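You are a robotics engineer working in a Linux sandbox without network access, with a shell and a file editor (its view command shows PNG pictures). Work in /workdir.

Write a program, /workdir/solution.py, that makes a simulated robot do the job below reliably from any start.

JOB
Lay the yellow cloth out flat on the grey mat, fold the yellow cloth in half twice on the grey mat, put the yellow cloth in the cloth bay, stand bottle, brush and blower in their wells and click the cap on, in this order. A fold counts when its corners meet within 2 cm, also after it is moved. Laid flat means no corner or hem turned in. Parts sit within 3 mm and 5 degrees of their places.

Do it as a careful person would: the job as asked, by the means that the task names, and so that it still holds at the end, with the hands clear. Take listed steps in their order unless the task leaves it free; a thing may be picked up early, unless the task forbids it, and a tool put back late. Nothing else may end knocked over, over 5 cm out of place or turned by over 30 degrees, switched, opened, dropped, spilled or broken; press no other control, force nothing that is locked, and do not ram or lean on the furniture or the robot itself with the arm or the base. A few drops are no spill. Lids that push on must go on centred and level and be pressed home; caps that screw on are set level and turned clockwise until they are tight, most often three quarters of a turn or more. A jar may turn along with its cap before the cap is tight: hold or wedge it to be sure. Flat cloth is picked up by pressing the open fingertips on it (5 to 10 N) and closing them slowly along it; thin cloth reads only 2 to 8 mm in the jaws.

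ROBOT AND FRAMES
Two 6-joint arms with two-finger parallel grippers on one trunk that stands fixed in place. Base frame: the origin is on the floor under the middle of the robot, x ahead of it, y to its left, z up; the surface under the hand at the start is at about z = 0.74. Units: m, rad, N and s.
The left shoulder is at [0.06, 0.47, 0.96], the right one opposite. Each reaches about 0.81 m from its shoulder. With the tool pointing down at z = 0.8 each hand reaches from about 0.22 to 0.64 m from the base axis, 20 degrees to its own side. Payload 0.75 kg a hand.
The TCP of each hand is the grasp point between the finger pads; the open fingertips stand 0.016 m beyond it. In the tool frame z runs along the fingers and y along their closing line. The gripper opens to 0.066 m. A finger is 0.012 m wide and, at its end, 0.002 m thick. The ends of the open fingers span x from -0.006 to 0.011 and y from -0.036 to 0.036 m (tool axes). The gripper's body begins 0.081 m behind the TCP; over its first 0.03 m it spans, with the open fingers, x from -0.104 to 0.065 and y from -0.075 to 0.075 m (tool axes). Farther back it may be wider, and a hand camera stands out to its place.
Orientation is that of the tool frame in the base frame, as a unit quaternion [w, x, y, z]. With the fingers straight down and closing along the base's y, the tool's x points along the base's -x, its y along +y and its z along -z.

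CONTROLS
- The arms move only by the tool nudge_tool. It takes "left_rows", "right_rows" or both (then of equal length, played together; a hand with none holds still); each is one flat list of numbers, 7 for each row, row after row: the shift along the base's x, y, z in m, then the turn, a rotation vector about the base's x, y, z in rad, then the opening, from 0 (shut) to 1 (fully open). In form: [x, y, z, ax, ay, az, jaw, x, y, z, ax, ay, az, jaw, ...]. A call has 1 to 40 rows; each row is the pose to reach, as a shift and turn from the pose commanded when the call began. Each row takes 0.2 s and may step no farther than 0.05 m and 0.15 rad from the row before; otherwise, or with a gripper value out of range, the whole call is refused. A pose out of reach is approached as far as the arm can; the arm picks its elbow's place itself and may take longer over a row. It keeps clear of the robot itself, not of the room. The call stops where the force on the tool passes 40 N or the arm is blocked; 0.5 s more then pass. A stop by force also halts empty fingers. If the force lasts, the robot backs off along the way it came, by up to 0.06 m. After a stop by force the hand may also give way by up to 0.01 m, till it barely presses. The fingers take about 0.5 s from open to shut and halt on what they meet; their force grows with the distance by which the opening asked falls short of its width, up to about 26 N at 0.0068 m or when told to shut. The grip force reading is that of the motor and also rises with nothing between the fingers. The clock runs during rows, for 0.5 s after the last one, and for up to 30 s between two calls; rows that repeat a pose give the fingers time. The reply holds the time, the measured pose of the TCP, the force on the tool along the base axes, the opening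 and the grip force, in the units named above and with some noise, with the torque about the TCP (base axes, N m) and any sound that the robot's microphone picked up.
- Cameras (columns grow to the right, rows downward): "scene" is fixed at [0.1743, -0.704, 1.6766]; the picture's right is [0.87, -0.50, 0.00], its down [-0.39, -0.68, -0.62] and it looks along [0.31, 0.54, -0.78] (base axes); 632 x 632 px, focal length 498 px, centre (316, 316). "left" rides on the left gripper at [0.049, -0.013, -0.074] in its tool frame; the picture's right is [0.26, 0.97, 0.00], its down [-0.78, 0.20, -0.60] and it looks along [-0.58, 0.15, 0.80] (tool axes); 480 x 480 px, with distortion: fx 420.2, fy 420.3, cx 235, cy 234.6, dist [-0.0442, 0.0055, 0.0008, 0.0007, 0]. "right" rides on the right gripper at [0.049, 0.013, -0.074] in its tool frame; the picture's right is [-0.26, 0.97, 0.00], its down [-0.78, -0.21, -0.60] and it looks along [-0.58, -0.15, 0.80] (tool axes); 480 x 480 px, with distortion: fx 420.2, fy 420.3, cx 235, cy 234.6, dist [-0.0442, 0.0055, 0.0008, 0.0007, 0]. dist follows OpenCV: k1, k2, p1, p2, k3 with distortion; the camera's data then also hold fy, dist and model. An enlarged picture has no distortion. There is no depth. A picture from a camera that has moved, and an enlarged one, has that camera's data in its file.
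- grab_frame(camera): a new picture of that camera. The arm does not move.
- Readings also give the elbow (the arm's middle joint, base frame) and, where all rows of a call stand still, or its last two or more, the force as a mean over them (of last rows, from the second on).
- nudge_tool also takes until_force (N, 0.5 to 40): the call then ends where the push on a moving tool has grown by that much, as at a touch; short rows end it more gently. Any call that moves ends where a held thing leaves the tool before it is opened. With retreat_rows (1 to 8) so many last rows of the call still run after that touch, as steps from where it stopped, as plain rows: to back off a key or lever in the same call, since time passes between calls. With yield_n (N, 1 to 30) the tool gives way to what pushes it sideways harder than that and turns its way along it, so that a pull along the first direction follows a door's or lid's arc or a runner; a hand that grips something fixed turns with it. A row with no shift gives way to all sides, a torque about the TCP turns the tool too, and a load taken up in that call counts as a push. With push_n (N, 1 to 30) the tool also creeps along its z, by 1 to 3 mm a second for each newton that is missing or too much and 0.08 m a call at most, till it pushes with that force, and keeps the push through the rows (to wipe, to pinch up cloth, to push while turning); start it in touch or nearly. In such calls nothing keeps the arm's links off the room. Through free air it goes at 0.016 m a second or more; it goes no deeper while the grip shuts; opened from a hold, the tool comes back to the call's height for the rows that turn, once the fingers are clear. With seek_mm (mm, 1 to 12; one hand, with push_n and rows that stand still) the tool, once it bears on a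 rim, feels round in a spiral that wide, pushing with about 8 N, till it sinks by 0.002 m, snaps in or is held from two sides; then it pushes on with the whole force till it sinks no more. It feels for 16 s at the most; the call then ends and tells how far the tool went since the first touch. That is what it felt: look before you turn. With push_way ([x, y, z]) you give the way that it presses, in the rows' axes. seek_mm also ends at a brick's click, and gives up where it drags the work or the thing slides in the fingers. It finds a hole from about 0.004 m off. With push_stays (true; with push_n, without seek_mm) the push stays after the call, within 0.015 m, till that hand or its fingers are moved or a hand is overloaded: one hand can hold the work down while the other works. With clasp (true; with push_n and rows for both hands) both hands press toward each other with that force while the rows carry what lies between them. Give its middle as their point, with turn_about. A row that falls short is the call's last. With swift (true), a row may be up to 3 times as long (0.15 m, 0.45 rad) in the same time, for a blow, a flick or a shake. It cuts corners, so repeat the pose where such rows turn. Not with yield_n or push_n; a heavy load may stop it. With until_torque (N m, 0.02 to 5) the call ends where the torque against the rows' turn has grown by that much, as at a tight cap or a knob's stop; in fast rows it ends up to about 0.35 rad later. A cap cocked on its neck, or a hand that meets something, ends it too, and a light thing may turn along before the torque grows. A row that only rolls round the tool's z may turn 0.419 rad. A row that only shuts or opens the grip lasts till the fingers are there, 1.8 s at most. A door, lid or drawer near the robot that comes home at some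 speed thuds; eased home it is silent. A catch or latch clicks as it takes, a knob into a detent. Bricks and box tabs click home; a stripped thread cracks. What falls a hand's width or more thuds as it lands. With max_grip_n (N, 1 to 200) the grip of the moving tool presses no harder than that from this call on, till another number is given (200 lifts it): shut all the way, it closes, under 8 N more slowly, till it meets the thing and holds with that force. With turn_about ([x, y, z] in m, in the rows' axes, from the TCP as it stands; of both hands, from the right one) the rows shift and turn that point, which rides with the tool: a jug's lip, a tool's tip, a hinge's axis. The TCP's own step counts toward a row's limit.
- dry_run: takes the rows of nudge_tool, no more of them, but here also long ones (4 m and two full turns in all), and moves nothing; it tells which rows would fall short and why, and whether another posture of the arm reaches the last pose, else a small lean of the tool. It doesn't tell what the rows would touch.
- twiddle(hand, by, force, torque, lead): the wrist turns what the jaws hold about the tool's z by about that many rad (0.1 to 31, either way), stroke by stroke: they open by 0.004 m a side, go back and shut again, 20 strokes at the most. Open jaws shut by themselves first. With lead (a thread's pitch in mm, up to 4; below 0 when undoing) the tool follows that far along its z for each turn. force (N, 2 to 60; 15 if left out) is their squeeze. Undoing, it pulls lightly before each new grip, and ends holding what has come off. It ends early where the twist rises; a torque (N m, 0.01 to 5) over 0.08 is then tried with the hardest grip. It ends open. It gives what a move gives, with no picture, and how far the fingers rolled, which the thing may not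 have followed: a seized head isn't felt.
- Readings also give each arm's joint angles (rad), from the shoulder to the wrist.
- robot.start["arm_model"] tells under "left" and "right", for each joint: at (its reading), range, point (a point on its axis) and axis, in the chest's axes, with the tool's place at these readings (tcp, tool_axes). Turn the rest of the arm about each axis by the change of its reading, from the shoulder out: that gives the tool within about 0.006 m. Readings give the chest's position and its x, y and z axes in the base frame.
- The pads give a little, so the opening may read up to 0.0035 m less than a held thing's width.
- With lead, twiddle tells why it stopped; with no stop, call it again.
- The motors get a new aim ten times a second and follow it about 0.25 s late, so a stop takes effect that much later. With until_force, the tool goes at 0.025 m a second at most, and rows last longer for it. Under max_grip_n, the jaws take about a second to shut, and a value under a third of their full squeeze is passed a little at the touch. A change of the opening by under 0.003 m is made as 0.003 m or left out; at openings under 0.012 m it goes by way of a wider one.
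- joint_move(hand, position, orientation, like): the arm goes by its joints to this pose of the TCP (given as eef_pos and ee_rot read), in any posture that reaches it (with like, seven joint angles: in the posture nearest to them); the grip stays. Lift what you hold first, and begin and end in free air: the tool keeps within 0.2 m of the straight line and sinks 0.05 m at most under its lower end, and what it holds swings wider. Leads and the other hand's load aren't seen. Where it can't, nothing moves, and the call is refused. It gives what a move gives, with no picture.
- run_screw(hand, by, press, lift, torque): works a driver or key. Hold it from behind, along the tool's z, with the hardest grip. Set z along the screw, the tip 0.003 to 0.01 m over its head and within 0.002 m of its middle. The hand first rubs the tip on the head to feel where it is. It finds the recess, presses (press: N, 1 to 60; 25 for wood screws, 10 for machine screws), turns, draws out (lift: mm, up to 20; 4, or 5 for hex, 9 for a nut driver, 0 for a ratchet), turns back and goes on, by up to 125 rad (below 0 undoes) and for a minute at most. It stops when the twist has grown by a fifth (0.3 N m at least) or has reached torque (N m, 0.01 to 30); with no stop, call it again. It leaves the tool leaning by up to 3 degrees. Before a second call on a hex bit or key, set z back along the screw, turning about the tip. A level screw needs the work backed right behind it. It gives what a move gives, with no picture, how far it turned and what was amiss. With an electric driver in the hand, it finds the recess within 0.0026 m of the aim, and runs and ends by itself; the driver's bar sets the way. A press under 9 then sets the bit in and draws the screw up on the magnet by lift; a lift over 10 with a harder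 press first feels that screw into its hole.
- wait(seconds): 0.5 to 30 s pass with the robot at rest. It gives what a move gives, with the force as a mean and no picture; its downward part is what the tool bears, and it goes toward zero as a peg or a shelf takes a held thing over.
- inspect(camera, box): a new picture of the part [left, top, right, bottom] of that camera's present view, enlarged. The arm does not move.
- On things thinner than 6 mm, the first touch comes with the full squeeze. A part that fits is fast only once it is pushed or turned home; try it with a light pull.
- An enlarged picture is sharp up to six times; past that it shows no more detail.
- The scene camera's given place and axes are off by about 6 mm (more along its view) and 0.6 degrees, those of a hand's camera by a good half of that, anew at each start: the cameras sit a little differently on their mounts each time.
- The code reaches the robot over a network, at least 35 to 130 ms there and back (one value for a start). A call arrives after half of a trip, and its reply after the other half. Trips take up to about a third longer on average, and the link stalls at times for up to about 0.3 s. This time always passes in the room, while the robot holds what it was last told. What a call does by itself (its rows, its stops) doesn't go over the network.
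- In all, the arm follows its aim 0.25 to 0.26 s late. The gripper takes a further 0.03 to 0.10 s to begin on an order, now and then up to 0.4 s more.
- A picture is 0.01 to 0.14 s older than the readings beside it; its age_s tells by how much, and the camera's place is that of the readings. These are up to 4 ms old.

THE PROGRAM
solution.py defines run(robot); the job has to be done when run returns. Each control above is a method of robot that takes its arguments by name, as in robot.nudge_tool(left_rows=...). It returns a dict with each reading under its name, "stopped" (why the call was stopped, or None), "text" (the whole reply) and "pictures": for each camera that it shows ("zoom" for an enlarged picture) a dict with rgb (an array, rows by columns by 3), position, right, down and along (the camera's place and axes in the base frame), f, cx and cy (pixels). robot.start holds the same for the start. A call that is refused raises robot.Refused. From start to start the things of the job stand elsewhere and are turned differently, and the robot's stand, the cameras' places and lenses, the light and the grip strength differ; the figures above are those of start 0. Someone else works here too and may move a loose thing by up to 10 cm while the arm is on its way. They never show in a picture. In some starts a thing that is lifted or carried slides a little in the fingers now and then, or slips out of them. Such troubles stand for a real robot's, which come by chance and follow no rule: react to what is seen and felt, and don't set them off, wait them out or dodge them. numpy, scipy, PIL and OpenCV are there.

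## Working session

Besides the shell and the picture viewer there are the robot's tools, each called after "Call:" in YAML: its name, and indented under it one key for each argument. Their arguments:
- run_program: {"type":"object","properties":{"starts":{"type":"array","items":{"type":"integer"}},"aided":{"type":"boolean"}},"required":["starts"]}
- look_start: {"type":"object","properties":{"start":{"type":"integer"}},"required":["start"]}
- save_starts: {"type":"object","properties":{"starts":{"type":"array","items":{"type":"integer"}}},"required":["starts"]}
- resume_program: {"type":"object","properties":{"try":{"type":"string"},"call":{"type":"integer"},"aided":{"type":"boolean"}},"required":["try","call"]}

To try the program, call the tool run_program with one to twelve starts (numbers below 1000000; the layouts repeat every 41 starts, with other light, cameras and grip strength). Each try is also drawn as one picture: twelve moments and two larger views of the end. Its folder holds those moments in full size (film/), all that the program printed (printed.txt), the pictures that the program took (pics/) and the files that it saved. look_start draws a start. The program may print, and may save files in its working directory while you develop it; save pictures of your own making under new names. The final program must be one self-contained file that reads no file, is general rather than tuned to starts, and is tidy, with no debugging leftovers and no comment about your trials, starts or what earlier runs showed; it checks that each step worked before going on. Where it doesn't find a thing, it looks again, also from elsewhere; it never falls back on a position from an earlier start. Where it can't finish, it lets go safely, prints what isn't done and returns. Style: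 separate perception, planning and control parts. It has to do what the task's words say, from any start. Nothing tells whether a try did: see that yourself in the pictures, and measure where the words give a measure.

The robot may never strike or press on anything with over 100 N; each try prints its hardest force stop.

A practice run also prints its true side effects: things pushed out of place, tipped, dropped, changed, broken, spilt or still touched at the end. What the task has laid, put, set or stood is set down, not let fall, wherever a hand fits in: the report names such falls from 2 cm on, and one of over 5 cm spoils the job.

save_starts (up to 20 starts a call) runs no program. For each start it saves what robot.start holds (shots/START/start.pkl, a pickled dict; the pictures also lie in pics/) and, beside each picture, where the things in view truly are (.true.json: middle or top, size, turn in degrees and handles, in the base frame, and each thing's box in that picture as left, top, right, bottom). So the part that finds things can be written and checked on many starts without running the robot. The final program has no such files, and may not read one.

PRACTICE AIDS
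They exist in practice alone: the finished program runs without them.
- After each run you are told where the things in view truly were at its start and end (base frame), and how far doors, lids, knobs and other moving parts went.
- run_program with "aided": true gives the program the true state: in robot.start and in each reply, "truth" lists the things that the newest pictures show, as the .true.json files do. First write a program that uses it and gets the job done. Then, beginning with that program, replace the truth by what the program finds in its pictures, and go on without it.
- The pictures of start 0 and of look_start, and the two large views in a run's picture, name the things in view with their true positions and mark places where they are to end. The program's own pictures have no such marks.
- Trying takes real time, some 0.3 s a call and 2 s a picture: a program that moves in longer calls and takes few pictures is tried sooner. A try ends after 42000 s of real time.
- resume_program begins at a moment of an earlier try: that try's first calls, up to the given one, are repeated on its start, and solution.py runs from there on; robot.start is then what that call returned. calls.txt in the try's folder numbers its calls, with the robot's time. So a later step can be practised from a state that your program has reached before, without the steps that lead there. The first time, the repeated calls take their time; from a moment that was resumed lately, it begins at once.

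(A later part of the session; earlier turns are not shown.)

```bash
cd /workdir; wc -l src/*.py dev/jobs.py dev/runner.py; ls runs | tail -3; cat src/n_cloth.py
```

```text
    57 src/a_head.py
   187 src/b_kin.py
   458 src/c_calib.py
   220 src/d_cloth.py
   353 src/e_parts.py
   155 src/k_plan.py
   447 src/l_plan_cloth.py
   111 src/l_plan_parts.py
   234 src/m_control.py
   538 src/n_cloth.py
   279 src/o_parts.py
    52 src/p_survey.py
    95 src/q_job.py
   128 dev/jobs.py
    14 dev/runner.py
  3328 total
070_start48
071_start48
072_start48
# ======================================================================================================
# Control: the cloth
# ======================================================================================================
class ClothWork:
    """Spreads, folds and stows the cloth."""

    def __init__(self, rig):
        self.rig, self.room, self.calibration = rig, rig.room, rig.calibration
        self.middle = self.calibration.mat([0.0, 0.3, TABLE])  # where the cloth is looked for first
        self.worn, self.opposite = [], False  # where corners were last let go, and whether they were opposite ones
        self.turned = False  # whether the last lay turned the cloth over, which leaves the held hem folded on top
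        self.missed = LEVEL  # where a close look last failed to show a tip
        self.views = []  # each hand's last picture for an outline
        self.held = {}  # by hand: the bearing that the held tip points to, from the bearing that the hand faces

    # ------------------------------------------------------------------------------------------ looking
    def outline(self, hands=HANDS, distance=0.46, z=TABLE + 0.002):
        """The cloth's outline, from as many pictures as it takes to see all round it."""
        rig, views = self.rig, []
        elsewhere = [self.calibration.mat([x, y, TABLE]) for x, y in ((0, 0), (0, 0.35), (0, -0.3), (0, 0.6), (0.25, 0.35))]
        targets = {hand: self.middle - 0.03 * unit(at_height(self.middle - SHOULDER[hand], 0)) for hand in hands}
        for tries in range(8):
            views += rig.sight(targets, distance, swing=0.4 * (tries % 3 - 1) * (tries > 1))
            outline = Outline(views, self.calibration, z)
            if not outline.found and not elsewhere:
                break
            wanted = [elsewhere.pop(0)] if not outline.found else [
                gap for gap in outline.gaps() if all(norm(gap - rig.tip(hand)) > 0.12 for hand in self.held)]
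            if outline.found:
                self.middle, self.views = outline.centre, list({view.camera: view for view in views}.values())
                if not wanted or tries >= 3:
                    return outline
            targets = {min(hands, key=lambda hand: norm(point - SHOULDER[hand])): point for point in wanted[::-1]}
        raise Failed("the cloth is not to be seen")

    def close_look(self, hand, z=TABLE + 0.004):
        return Outline([self.rig.look(hand)], self.calibration, z)

    def turned_in(self, square):
        """The places of the corners that an enlarged picture shows cut short."""
        rig, places, self.angles = self.rig, set(), []
        for view, place in product(self.views + [rig.look("scene")], (0, 16, 32, 48)):
            corner = square.rim[place]
            if square.lack[place] < 0.02 and top_view(view, circle(*corner[:2], 0.012, TABLE, 6), self.calibration.arm)[1].all():
                angle = Outline([rig.magnify(view, corner)], self.calibration, detail=corner).bluntness(corner)
                self.angles.append((place, view.camera, angle))
                if angle is not None and angle > (2.27 if view.camera == "scene" else 2.53):
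                    places.add(place)
        return sorted(places)

    # ------------------------------------------------------------------------------------------ holding
    def holds(self):
        return {hand: Hold.of(hand, self.rig.tool(hand)) for hand in self.held}

    def grips(self, hand):
        return 0.0006 < self.rig.opening[hand] < 0.012

    def approach(self, holds, jaws=None):
        """Bring the hands over their holds, open unless `jaws` says otherwise; an idle hand gets out of the way."""
        goals = {hand: self.rig.arm(hand).joints(hover_over(hold)) for hand, hold in holds.items()}
        goals.update({hand: resting_joints(self.room, hand) for hand in HANDS if hand not in holds and hand not in self.held})
        self.rig.travel(goals, hold=1, jaws=jaws or {hand: 1.0 for hand in holds})

    def touch(self, holds, jaws, push):
        """From the hover, set the fingertips down and press."""
        rig = self.rig
        rig.glide({hand: [hold.pose.shifted(0.016 * UP)] for hand, hold in holds.items()}, 0.08, jaws=jaws)
        rig.settle({hand: hold.pose.shifted(0.013 * UP) for hand, hold in holds.items()}, 0.002, 2)
        rig.glide({hand: [hold.pose.shifted(0.002 * UP)] for hand, hold in holds.items()}, 0.05)
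        rig.grip(jaws, 3, push_n=push, push_way=[0, 0, -1])

    def pinch(self, holds, jaws, push=6.0, rows=4):
        """Press the fingertips down and close them over so many rows."""
        rig = self.rig
        self.touch(holds, jaws, push)
        for _ in range(2):
            closing = {hand: [(1e-4 * (k % 2) * UP, LEVEL, max(0, rig.jaw[hand] * (1 - (k + 1) / rows))) for k in range(rows + 2)]
                       for hand in holds}
            if not rig.send(closing):
                break
        self.held.update({hand: 0.0 for hand in holds})

    def slide_jaws(self, stays, jaw, rows, still=1, rise=0.0, lean=0.0, **options):
        """Open or shut the jaws while one finger keeps its place: the one on the side `stays`, by hand.

        Meanwhile that finger rises by `rise`, and the hand leans towards it by `lean`."""
        rig, tracks, jaws = self.rig, {}, {}
        times = np.minimum(1, np.arange(1, rows + still + 1) / rows)
        for hand, way in stays.items():
            start, first = Hold.of(hand, rig.tool(hand)), max(rig.jaw[hand], rig.opening[hand] / JAW_SPAN)
            side = np.sign(start.pose.r[:, 1] @ way)
            pivot = start.tip + side * max(first * JAW_SPAN, 0.003) / 2 * start.pose.r[:, 1]
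            tracks[hand], jaws[hand] = [], first + times * (jaw - first)
            for t, opening in zip(times, jaws[hand] * JAW_SPAN):
                hold = start.at(start.tip, start.lean + lean * t ** 2 * way)
                hold = hold.at(pivot + t ** 2 * rise * UP - side * max(opening, 0.003) / 2 * hold.pose.r[:, 1])
                tracks[hand].append(rig.arm(hand).joints(hold.pose, rig.joints[hand]))
            if any(q is None for q in tracks[hand]):
                return rig.grip({hand: jaw for hand in stays}, rows, **options)
        return rig.play({hand: np.array(track) for hand, track in tracks.items()}, jaws, **options)

    def pinch_tips(self, tips, turn=0.0):
        """Pinch tips of the cloth, after a close look at each; a pinch that comes up empty is tried wider."""
        rig = self.rig
        joints = rig.joints if self.held else None
        plans = {hand: plan_tip_pinch(self.room, hand, tip, turn, joints) for hand, tip in tips.items()}
        if None in plans.values():
            raise Failed("a corner is out of reach")
        holds = {hand: plan[0] for hand, plan in plans.items()}
        self.approach(holds)
        for hand, tip in tips.items():
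            close = Outline([rig.look(hand)], self.calibration)
            near = [other for other in (close.tips if close.found else []) if norm(other.point - tip.point) < 0.025]
            if near:
                shift = min(near, key=lambda other: norm(other.point - tip.point) - 0.01 * other.score).point - tip.point
                moved = holds[hand].at(holds[hand].tip + shift)
                holds[hand] = moved if rig.arm(hand).joints(moved.pose) is not None else holds[hand]
            elif (not close.found or norm(close.points - tip.point).min() > 0.035) and norm(tip.point - self.missed) > 0.02:
                self.missed = tip.point
                raise Failed("the corner is no longer there")
        self.pinch(holds, {hand: tip.opening / JAW_SPAN for hand, tip in tips.items()})
        again = {hand: hold.at(hold.tip - 0.011 * tips[hand].out) for hand, hold in holds.items() if not self.grips(hand)}
        if again:
            rig.withdraw(again, 0.02)
            self.pinch(again, {hand: tips[hand].opening / JAW_SPAN + 0.12 for hand in again}, 8.0)
        if not all(self.grips(hand) for hand in holds):
            raise Failed("a pinch came up empty")
        self.held.update({hand: bearing(tip.out) - holds[hand].facing for hand, tip in tips.items()})

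    def carry(self, stages, speed=0.14):
        """Move the holding hands through stages; fails if the cloth leaves one of them."""
        rig = self.rig
        poses = plan_carry(self.room, rig.joints, stages)
        for _ in range(3):
            stopped = rig.glide(poses, speed)
            if not all(self.grips(hand) for hand in poses):
                raise Failed("the cloth slipped out")
            if not stopped:
                return
            reached = np.sum([[rig.tool(hand).gap(pose)[0] for pose in way] for hand, way in poses.items()], 0).argmin()
            poses = {hand: way[min(reached + 1, len(way) - 1):] for hand, way in poses.items()}
        raise Failed("the hands were stopped: " + stopped)

    def lay(self, ends, way, length, travel, trail, fullness=1.6, speed=0.11):
        """Lift the cloth clear, and lay it along `way` until the hands are at `ends`."""
        for less in np.arange(0, 0.12, 0.015):
            stages = lay_stages(ends, way, length, travel - less, trail, fullness)
            if can_hold(self.room, stages[0]):
                break
        rising = blend(self.holds(), stages[0], 0.15)
        self.carry([{hand: hold.at(at_height(hold.tip, stages[0][hand].tip[2])) for hand, hold in rising.items()}, stages[0]])
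        self.rig.wait(0.8)
        self.carry(stages[1:], speed)

    def release(self, jaw, away=None):
        """Open the holding hands, each moving `away` meanwhile, and draw them back along their fingers."""
        rig, hands = self.rig, list(self.held)
        self.held = {}
        if away:
            rig.shift({hand: [away[hand]] for hand in hands}, 0.03, {hand: jaw for hand in hands})
        else:
            rig.grip({hand: jaw for hand in hands}, 2)
        rig.withdraw(hands)

    def put_down(self):
        """After a failure: lower what is still held to the table, and let go."""
        empty = {hand: self.held.pop(hand) for hand in list(self.held) if not self.grips(hand)}
        if empty:
            self.rig.grip({hand: 0.5 for hand in empty})
            self.rig.withdraw(empty)
        if len(self.held) == 1:
            self.rig.rest(*(hand for hand in HANDS if hand not in self.held))
        holds = self.holds()
        if holds:
            middle = np.mean([hold.tip for hold in holds.values()], 0)
            height = middle[2] - TABLE
            goal = np.array([self.calibration.mat.p[0] - 0.08, 0.0 if len(holds) == 2 else -0.1 * SIDE[next(iter(holds))], 0.0])
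            shift = at_height(goal - middle, 0) * min(1.0, height / 0.1) if height > 0.03 else LEVEL
            self.carry([{hand: hold.at(at_height(hold.tip + shift, TABLE + 0.012)) for hand, hold in holds.items()}])
            self.worn = [self.rig.tip(hand) for hand in holds]
            self.release(0.6)

    # ---------------------------------------------------------------------------------------- spreading
    def span(self):
        return norm(self.rig.tip("left") - self.rig.tip("right"))

    def corner_holds(self, middle, way, span, height):
        """Holds for two corners that lead the cloth along `way`, each hand turned as its corner would have it."""
        holds = {}
        for hand, hold in self.holds().items():
            tip = at_height(middle - SIDE[hand] * span / 2 * LEFTWARD, TABLE + height)
            facing = hold.facing + wrap(bearing(way - SIDE[hand] * LEFTWARD) - hold.facing - self.held[hand])
            home = bearing(tip - SHOULDER[hand])
            holds[hand] = Hold(tip, np.clip(facing, home - 2.2, home + 2.2))
        return holds

    def take_from_heap(self, outline):
        """Draw the likeliest corner out to the right, and take the end of the hem that trails from it as well."""
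        rig, mat = self.rig, self.calibration.mat
        hand, tip = first_corner(self.room, outline, self.worn)
        self.pinch_tips({hand: tip})
        place = np.array([mat.p[0] - 0.07, -0.03, TABLE])
        if hand == "left":
            self.drag("left", place + 0.012 * UP, 0.1)
            self.release(0.6)
            self.middle = place + 0.12 * LEFTWARD
            self.pinch_tips({"right": self.outline(["left"], 0.4).tip_near(place - 0.02 * LEFTWARD)})
        for hang in (True,) if self.worn else (False, True):
            self.drag("right", place - (0.17 if hang else 0.07) * LEFTWARD + 0.07 * UP, 0.07, 0.5 * LEFTWARD, hang)
            self.middle = at_height(rig.tip("right") + 0.17 * LEFTWARD, TABLE)
            outline = self.outline(["left"], 0.42)
            tip = second_corner(self.room, outline, rig.tip("right"), rig.joints, hang)
            if tip is not None:
                self.pinch_tips({"left": tip})
                return outline
        raise Failed("no second corner is in reach")

    def drag(self, hand, goal, lift, lean=LEVEL, hang=False):
        """Lift a held tip and draw it to the goal, where it points to the right. With `hang`, the cloth first hangs from it."""
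        hold = self.holds()[hand]
        home = bearing(goal - SHOULDER[hand])
        end = Hold(goal, np.clip(hold.facing + wrap(-np.pi / 2 - hold.facing - self.held[hand]), home - 1.9, home + 1.9), lean)
        if hang:
            self.lay({hand: end}, -LEFTWARD, 0.29, 0.36, 0.0, speed=0.16)
        else:
            ways = [hold.towards(end, t) for t in (0.25, 0.7)]
            self.carry([{hand: way.at(at_height(way.tip, TABLE + lift))} for way in ways] + [{hand: end}])

    def stretch(self, middle, way):
        """Draw the two held corners apart until the cloth between them is taut. Gives their distance."""
        self.carry([self.corner_holds(middle, way, max(0.2, min(self.span(), 0.27)), 0.1)])
        for _ in range(10):
            before = self.span()
            self.rig.grip({"left": 0.0}, 10, push_n=3, push_way=[0, 1, 0])
            if not all(self.grips(hand) for hand in HANDS):
                raise Failed("the cloth slipped out")
            if self.span() < before + 0.006 or self.span() > 0.35:
                break
        return self.span()

    def spread_once(self, outline, square):
        """Take two corners, let the cloth hang from them, and lay it down again, with each face up in turn.

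        What is turned under comes on top when the cloth is turned over, and there it unrolls as it trails."""
        if square is not None:
            candidates = side_candidates(outline, square, self.worn, self.turned)
        elif self.opposite:
< truncated lines 268-316 >
...e, pin) = self.rig, plan_sweep(self.room, square, place)
        firsts = {hand: stroke[0], **(pin if pinned else {})}
        shut = {name: 0.0 for name in firsts}
        self.approach(firsts, shut)
        self.touch(firsts, shut, 5.0)
        height = rig.tip(hand)[2] + skim
        rig.glide({hand: [hold.at(at_height(hold.tip, height)).pose for hold in stroke]}, 0.05)
        if press:
            rig.grip({hand: 0.0}, press, push_n=5.0, push_way=[0, 0, -1])
        rig.shift({name: [0.045 * UP, 0.02 * UP] for name in firsts}, 0.1)

    def draw(self, outline, square, middle):
        """Draw the cloth over the mat. That pulls out its pleats, and unrolls what is turned under at its trailing end."""
        self.stroke(plan_drag(self.room, outline, square, middle))
        self.worn, self.middle = [point + middle - square.pose.p for point in self.worn], middle

    def unskew(self, outline, square, skew):
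        self.stroke(plan_unskew(self.room, outline, square, skew))

    def on_mat(self, points):
        return np.abs(self.calibration.mat.inv()(points)[:, :2]).max() < MAT_HALF + 0.003

    def spread(self, deadline):
        """Lay the cloth and tidy it, again and again, until it is flat on the mat. Gives its outline."""
        draws, unskews, way, laid_skew, curled, trailed = 0, 0, 1, None, 0, {}
        while self.rig.clock < deadline:
            outline = self.outline()
            trusted = -unit(np.mean(self.worn, 0) - outline.centre) if self.worn and not draws else way * AHEAD
            square = Square(outline, trusted) if outline.area > 0.62 * CLOTH_SIDE ** 2 else None
            square = square if square is not None and square.support > 0.3 else None
            faults = square.faults(0.008 + 0.0007 * draws) if square else []
            curls = self.turned_in(square) if square and square.support > 0.6 and not self.turned and curled < 2 else []
            faults += curls
            stuck = square is not None and any(square.lack[place] > max(0.0125, 0.8 * lack) for place, lack in trailed.items())
            trailed = {}
            try:
                if (square is None or self.turned or square.support < 0.42 or curls and draws >= 2 or stuck
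                        or faults and square.lack.max() > (0.07, 0.05, 0.035, 0.02, 0)[min(draws, 4)]):
                    draws, unskews, way, laid_skew, curled = 0, 0, 1, None, curled + bool(curls and draws)
                    self.spread_once(outline, square)
                    continue
                laid_skew = square.skew if laid_skew is None else laid_skew
                excess = square.skew + np.clip(0.8 * laid_skew, -0.0175, 0.0175)  # some of the skew comes back in folding
                if faults or (not draws and square.lack.max() > 0.006) or (draws < 6 and not self.on_mat(outline.points)):
                    worst = square.rim[max(faults, key=lambda place: square.lack[place])] if faults and draws else LEVEL
                    goals = {way: draw_goal(self.room, square, way, 0.01 + 2 * square.lack.max()) for way in (1, -1)}
                    way = 1 if worst[0] < square.pose.p[0] else -1
                    way = way if way * (goals[way] - square.pose.p)[0] > 0.012 else -way
                    draws += 1
                    self.draw(outline, square, goals[way])
                    trailed = {place: square.lack[place] for place in ((0, 48) if way > 0 else (16, 32)) if place in faults}
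                elif abs(excess) > 0.016 and unskews < 2:
                    unskews += 1
                    self.unskew(outline, square, excess + 0.019 * np.sign(excess))
                else:
                    return outline
            except Failed as trouble:
                print("spreading:", trouble)
                self.put_down()
        raise Failed("the cloth does not lie flat")

    # ------------------------------------------------------------------------------------------ folding
    def fold_first(self, outline):
        """Pinch the cloth at the middles of its left and right edges, lift it, turn it, and lay both halves down together.

        The strip then points at the robot, with its fold on the right."""
        sheet = Sheet(outline)
        near_right, far_right, far_left, near_left = sheet.corners
        edges = {"left": (near_left + far_left) / 2, "right": (near_right + far_right) / 2}
        drift = {"left": 0.001, "right": 0.0055}  # of a pinch, ahead
        points = {hand: edge + SIDE[hand] * 0.011 * sheet.across - drift[hand] * sheet.ahead for hand, edge in edges.items()}
        holds = plan_fold_pinches(self.room, points, np.pi / 2)
        self.approach(holds)
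        offsets = [self.close_look(hand).offset(edge, -SIDE[hand] * sheet.across) for hand, edge in edges.items()]
        if any(offset is None or abs(offset) > 0.008 for offset in offsets):
            raise Failed("the cloth is no longer there")
        self.pinch(holds, {hand: 0.55 for hand in HANDS})
        self.rig.shift({hand: [0.012 * UP] for hand in HANDS}, 0.02)
        if not all(self.grips(hand) for hand in holds):
            raise Failed("a pinch came up empty")
        crease, turn = strip_place(self.room), wrap(np.pi - bearing(points["left"] - points["right"]))
        ends = {hand: Hold(crease + SIDE[hand] * self.span() / 2 * AHEAD + 0.008 * UP, hold.facing + turn) for hand, hold in holds.items()}
        self.lay(ends, -LEFTWARD, 0.142, 0.175, 0.45, 1.8)
        self.release(0.2, {hand: -0.004 * LEFTWARD for hand in HANDS})
        self.middle = crease + 0.065 * LEFTWARD

    def scoop(self, hand, scoop, skim):
        """From the hover, feel for the mat, skim over it in under the edge, and shut the upper finger on the cloth."""
        rig, floor = self.rig, 0.0
        rig.glide({hand: [scoop.pose(-0.016, 0.012)]}, 0.08)
        for _ in range(2):
            aim = floor - 0.003
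            rig.glide({hand: [scoop.pose(-0.016, aim)]}, 0.04)
            floor = rig.tip(hand)[2] - scoop.pose(0, 0)(TIP)[2]
            if floor > aim + 0.0015:
                break
        for depth in (-0.013, scoop.depth / 2, scoop.depth):
            rig.glide({hand: [scoop.pose(depth, floor + skim + 0.25 * max(0, depth - 0.008))]}, 0.03)
        if self.slide_jaws({hand: -scoop.inward}, 0.0, 4, still=2, rise=0.003):
            rig.grip({hand: 0.0}, 2)
        self.held[hand] = 0.0

    def clamp_corner(self, strip):
        """Clamp both layers of the strip's open near corner with the left hand. Gives the scoop.

        They lie too flat for that, so the right hand first gathers them into an arch."""
        rig, way, across, corner = self.rig, strip.ahead, strip.across, strip.corners[3]
        spare = np.clip(2 * (strip.sides[3] - STRIP_WIDTH), 0, 0.012)  # how far one layer may lie short of the other
        for look in (True, False):
            scoop = plan_scoop(self.room, "left", corner + 0.029 * way, -across, way, 0.03 + spare, 0.014 + spare)
            helper = Hold(scoop.edge - (0.027 + scoop.depth) * across, bearing(across), 0.45 * across)
            if look:
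                rig.travel({"left": rig.arm("left").joints(scoop.hover), "right": rig.arm("right").joints(hover_over(helper))},
                           hold=1, jaws={"left": scoop.opening / JAW_SPAN, "right": 1.0})
                corner = self.close_look("right").corner(corner, -way, across)
                if corner is None:
                    raise Failed("the cloth is no longer there")
        self.touch({"right": helper}, {"right": 0.76}, 6.0)
        rig.grip({"right": 0.545}, 3)
        self.scoop("left", scoop, 0.001)
        rig.shift({"right": [0.006 * UP]}, 0.03)
        rig.grip({"right": 1.0})
        rig.withdraw(["right"])
        if not self.grips("left"):
            raise Failed("a clamp came up empty")
        return scoop

    def fold_second(self, outline):
        """Turn the strip's near end over on to its far end, with a clamp on each side."""
        rig, strip = self.rig, Sheet(outline)
        way, across = strip.ahead, strip.across
        left = self.clamp_corner(strip)
        right = Scoop(strip.corners[0] + 0.024 * way, across, way, 0.036, 0.03, slant=0.0)
        self.pinch_edge("right", right.edge, across, right.opening / JAW_SPAN)
        rig.glide({"left": [rig.tool("left").shifted(0.008 * UP + 0.004 * across)],
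                   "right": [plan_lean_over(self.room, "right", rig.tip("right") + 0.012 * UP - 0.002 * across, right)]}, 0.06)
        overhang = 0.025 * way + (0.01 + left.depth / 2) * across  # of the held corners beyond the left fingertips, in the end
        back, flips = plan_flips(self.room, rig.joints, {"left": left, "right": right}, strip.corners[2] - 0.008 * way - overhang)
        if back:
            rig.shift({hand: [-back * way] for hand in HANDS}, 0.05)
        rig.glide({hand: poses[:13] for hand, poses in flips.items()}, 0.1)
        rig.glide({hand: [pose.shifted(0.005 * (UP - way)) for pose in poses[13:]] for hand, poses in flips.items()}, 0.06)
        self.meet_corner({hand: poses[-1] for hand, poses in flips.items()}, overhang, strip)
        if not all(self.grips(hand) for hand in HANDS):
            raise Failed("the cloth slipped out")
        self.let_out(left, right)
        self.middle = strip.centre + CLOTH_SIDE / 4 * way

    def meet_corner(self, poses, overhang, strip):
        """Shift both hands from about these poses, until the left one is seen to hold its corners over the far ones."""
        rig, planned, shift = self.rig, poses["left"](TIP), LEVEL
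        for step in range(4):
            corner = far_corner(rig.look("left"), rig.tip("left") + overhang, strip.ahead, strip.across)
            miss = -0.015 * strip.ahead if corner is None else at_height(corner - overhang - rig.tip("left"), 0)
            if step and norm(miss) < 0.003:
                break
            wanted = at_height(rig.tip("left") + miss - planned, 0)
            wanted *= min(1.0, 0.04 / (norm(wanted) + 1e-9))
            shift = next((by for by in np.linspace(wanted, shift, 4) if all(
                straight_path(rig.arm(hand), rig.joints[hand], [pose.shifted(by)]) is not None for hand, pose in poses.items())), shift)
            rig.glide({hand: [pose.shifted(shift)] for hand, pose in poses.items()}, 0.04, hold=1)

    def let_out(self, left, right):
        """Let the folded side go first, then the corners."""
        self.slip_out("right", right, 0.022)
        self.slip_out("left", left, 0.004)
        self.rig.shift({hand: [0.028 * UP + share * left.inward for share in (0, -0.01, -0.02)] for hand in HANDS}, 0.06)
        self.rig.withdraw(HANDS, 0.03)

    def slip_out(self, hand, scoop, rise):
        """Open a clamp a little, and draw it out sideways."""
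        del self.held[hand]
        self.slide_jaws({hand: -scoop.inward}, 0.25, 3)
        self.rig.shift({hand: [rise * UP - (scoop.depth + 0.016) * unit(at_height(self.rig.tool(hand).r[:, 2], 0))]}, 0.04)

    def pinch_edge(self, hand, edge, inward, jaw):
        """Press one fingertip on the cloth and keep it there, while the other pushes the edge against it."""
        rig = self.rig
        for push in (6.0, 5.0, 7.0):
            self.approach({hand: plan_edge_pinch(self.room, hand, edge, inward, jaw * JAW_SPAN)})
            offset = self.close_look(hand, z=TABLE + 0.008).offset(edge, -inward, 0.012)
            if offset is None:
                raise Failed("the cloth is no longer there")
            self.touch({hand: plan_edge_pinch(self.room, hand, edge - offset * inward, inward, jaw * JAW_SPAN)}, {hand: jaw}, push)
            self.slide_jaws({hand: inward}, 0.0, 7, still=2, lean=0.2)
            if self.grips(hand):
                self.held[hand] = 0.0
                return
            rig.shift({hand: [0.006 * UP]}, 0.03, {hand: max(0.3, rig.opening[hand] / JAW_SPAN)})
            rig.withdraw([hand], 0.04)
        raise Failed("a pinch came up empty")

    # ------------------------------------------------------------------------------------------ stowing
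    def clamp_square(self, square):
        """Clamp all layers of the folded cloth at its closed corner, while the left hand holds it down if it can."""
        rig, corner, inward = self.rig, square.corners[0], unit(square.ahead + square.across)
        points = [corner + across * square.across + ahead * square.ahead for ahead in (0.075, 0.05, 0.025) for across in (0.11, 0.13)]
        pin = plan_pin(self.room, "left", points, -0.3 * square.across)
        aside = rig.arm("left").joints(hover_over(pin)) if pin else resting_joints(self.room, "left")
        for look in (True, False):
            scoop = plan_scoop(self.room, "right", corner, inward, np.cross(inward, UP), 0.048, 0.034)
            if look:
                rig.travel({"right": rig.arm("right").joints(scoop.hover), "left": aside},
                           hold=1, jaws={"right": scoop.opening / JAW_SPAN, "left": 0.0})
                seen = self.close_look("right").corner(corner, -square.ahead, -square.across)
                if seen is None:
                    raise Failed("the cloth is no longer there")
                corner = (corner + seen) / 2 if norm(seen - corner) < 0.012 else seen
        if pin:
            self.touch({"left": pin}, {"left": 0.0}, 5.0)
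        for skim in (0.001, -0.001, -0.002):
            if "right" in self.held:
                self.slip_out("right", scoop, 0.0)
                rig.glide({"right": [scoop.hover]}, 0.06, jaws={"right": scoop.opening / JAW_SPAN})
            self.scoop("right", scoop, skim)
            if 0.0028 < rig.opening["right"] < 0.011:  # the thickness of four layers
                break
        if pin:
            rig.withdraw(["left"], 0.08)
        if not self.grips("right"):
            raise Failed("a clamp came up empty")

    def stow(self, outline):
        """Take the folded cloth by its closed corner, and draw it over the case's wall into the bay."""
        self.clamp_square(Sheet(outline))
        self.carry(stow_stages(self.room, self.holds()["right"]), 0.08)
        self.release(0.35, {"right": 0.004 * UP - 0.006 * unit(self.holds()["right"].lean)})
        self.middle = self.room.case([0, 0, TABLE])

    def take_back(self, outline):
        """Lift cloth that has come to lie badly on the case, and lay it on the mat."""
        case = self.room.case
        point = case(at_height(np.clip(case.inv()(outline.centre), -0.06, 0.06), BAY_FLOOR + 0.002))
        plan = plan_pinch(self.room, "right", point, 0.0, 1.6)
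        if plan is None:
            raise Failed("the cloth is out of reach")
        self.approach({"right": plan[0]})
        self.pinch({"right": plan[0]}, {"right": 0.7})
        if not self.grips("right"):
            raise Failed("a pinch came up empty")
        self.drag("right", cloth_place(self.room, -1) + 0.012 * UP - 0.06 * LEFTWARD, 0.0, hang=True)
        self.release(0.6)
        self.middle = cloth_place(self.room, -1)
```

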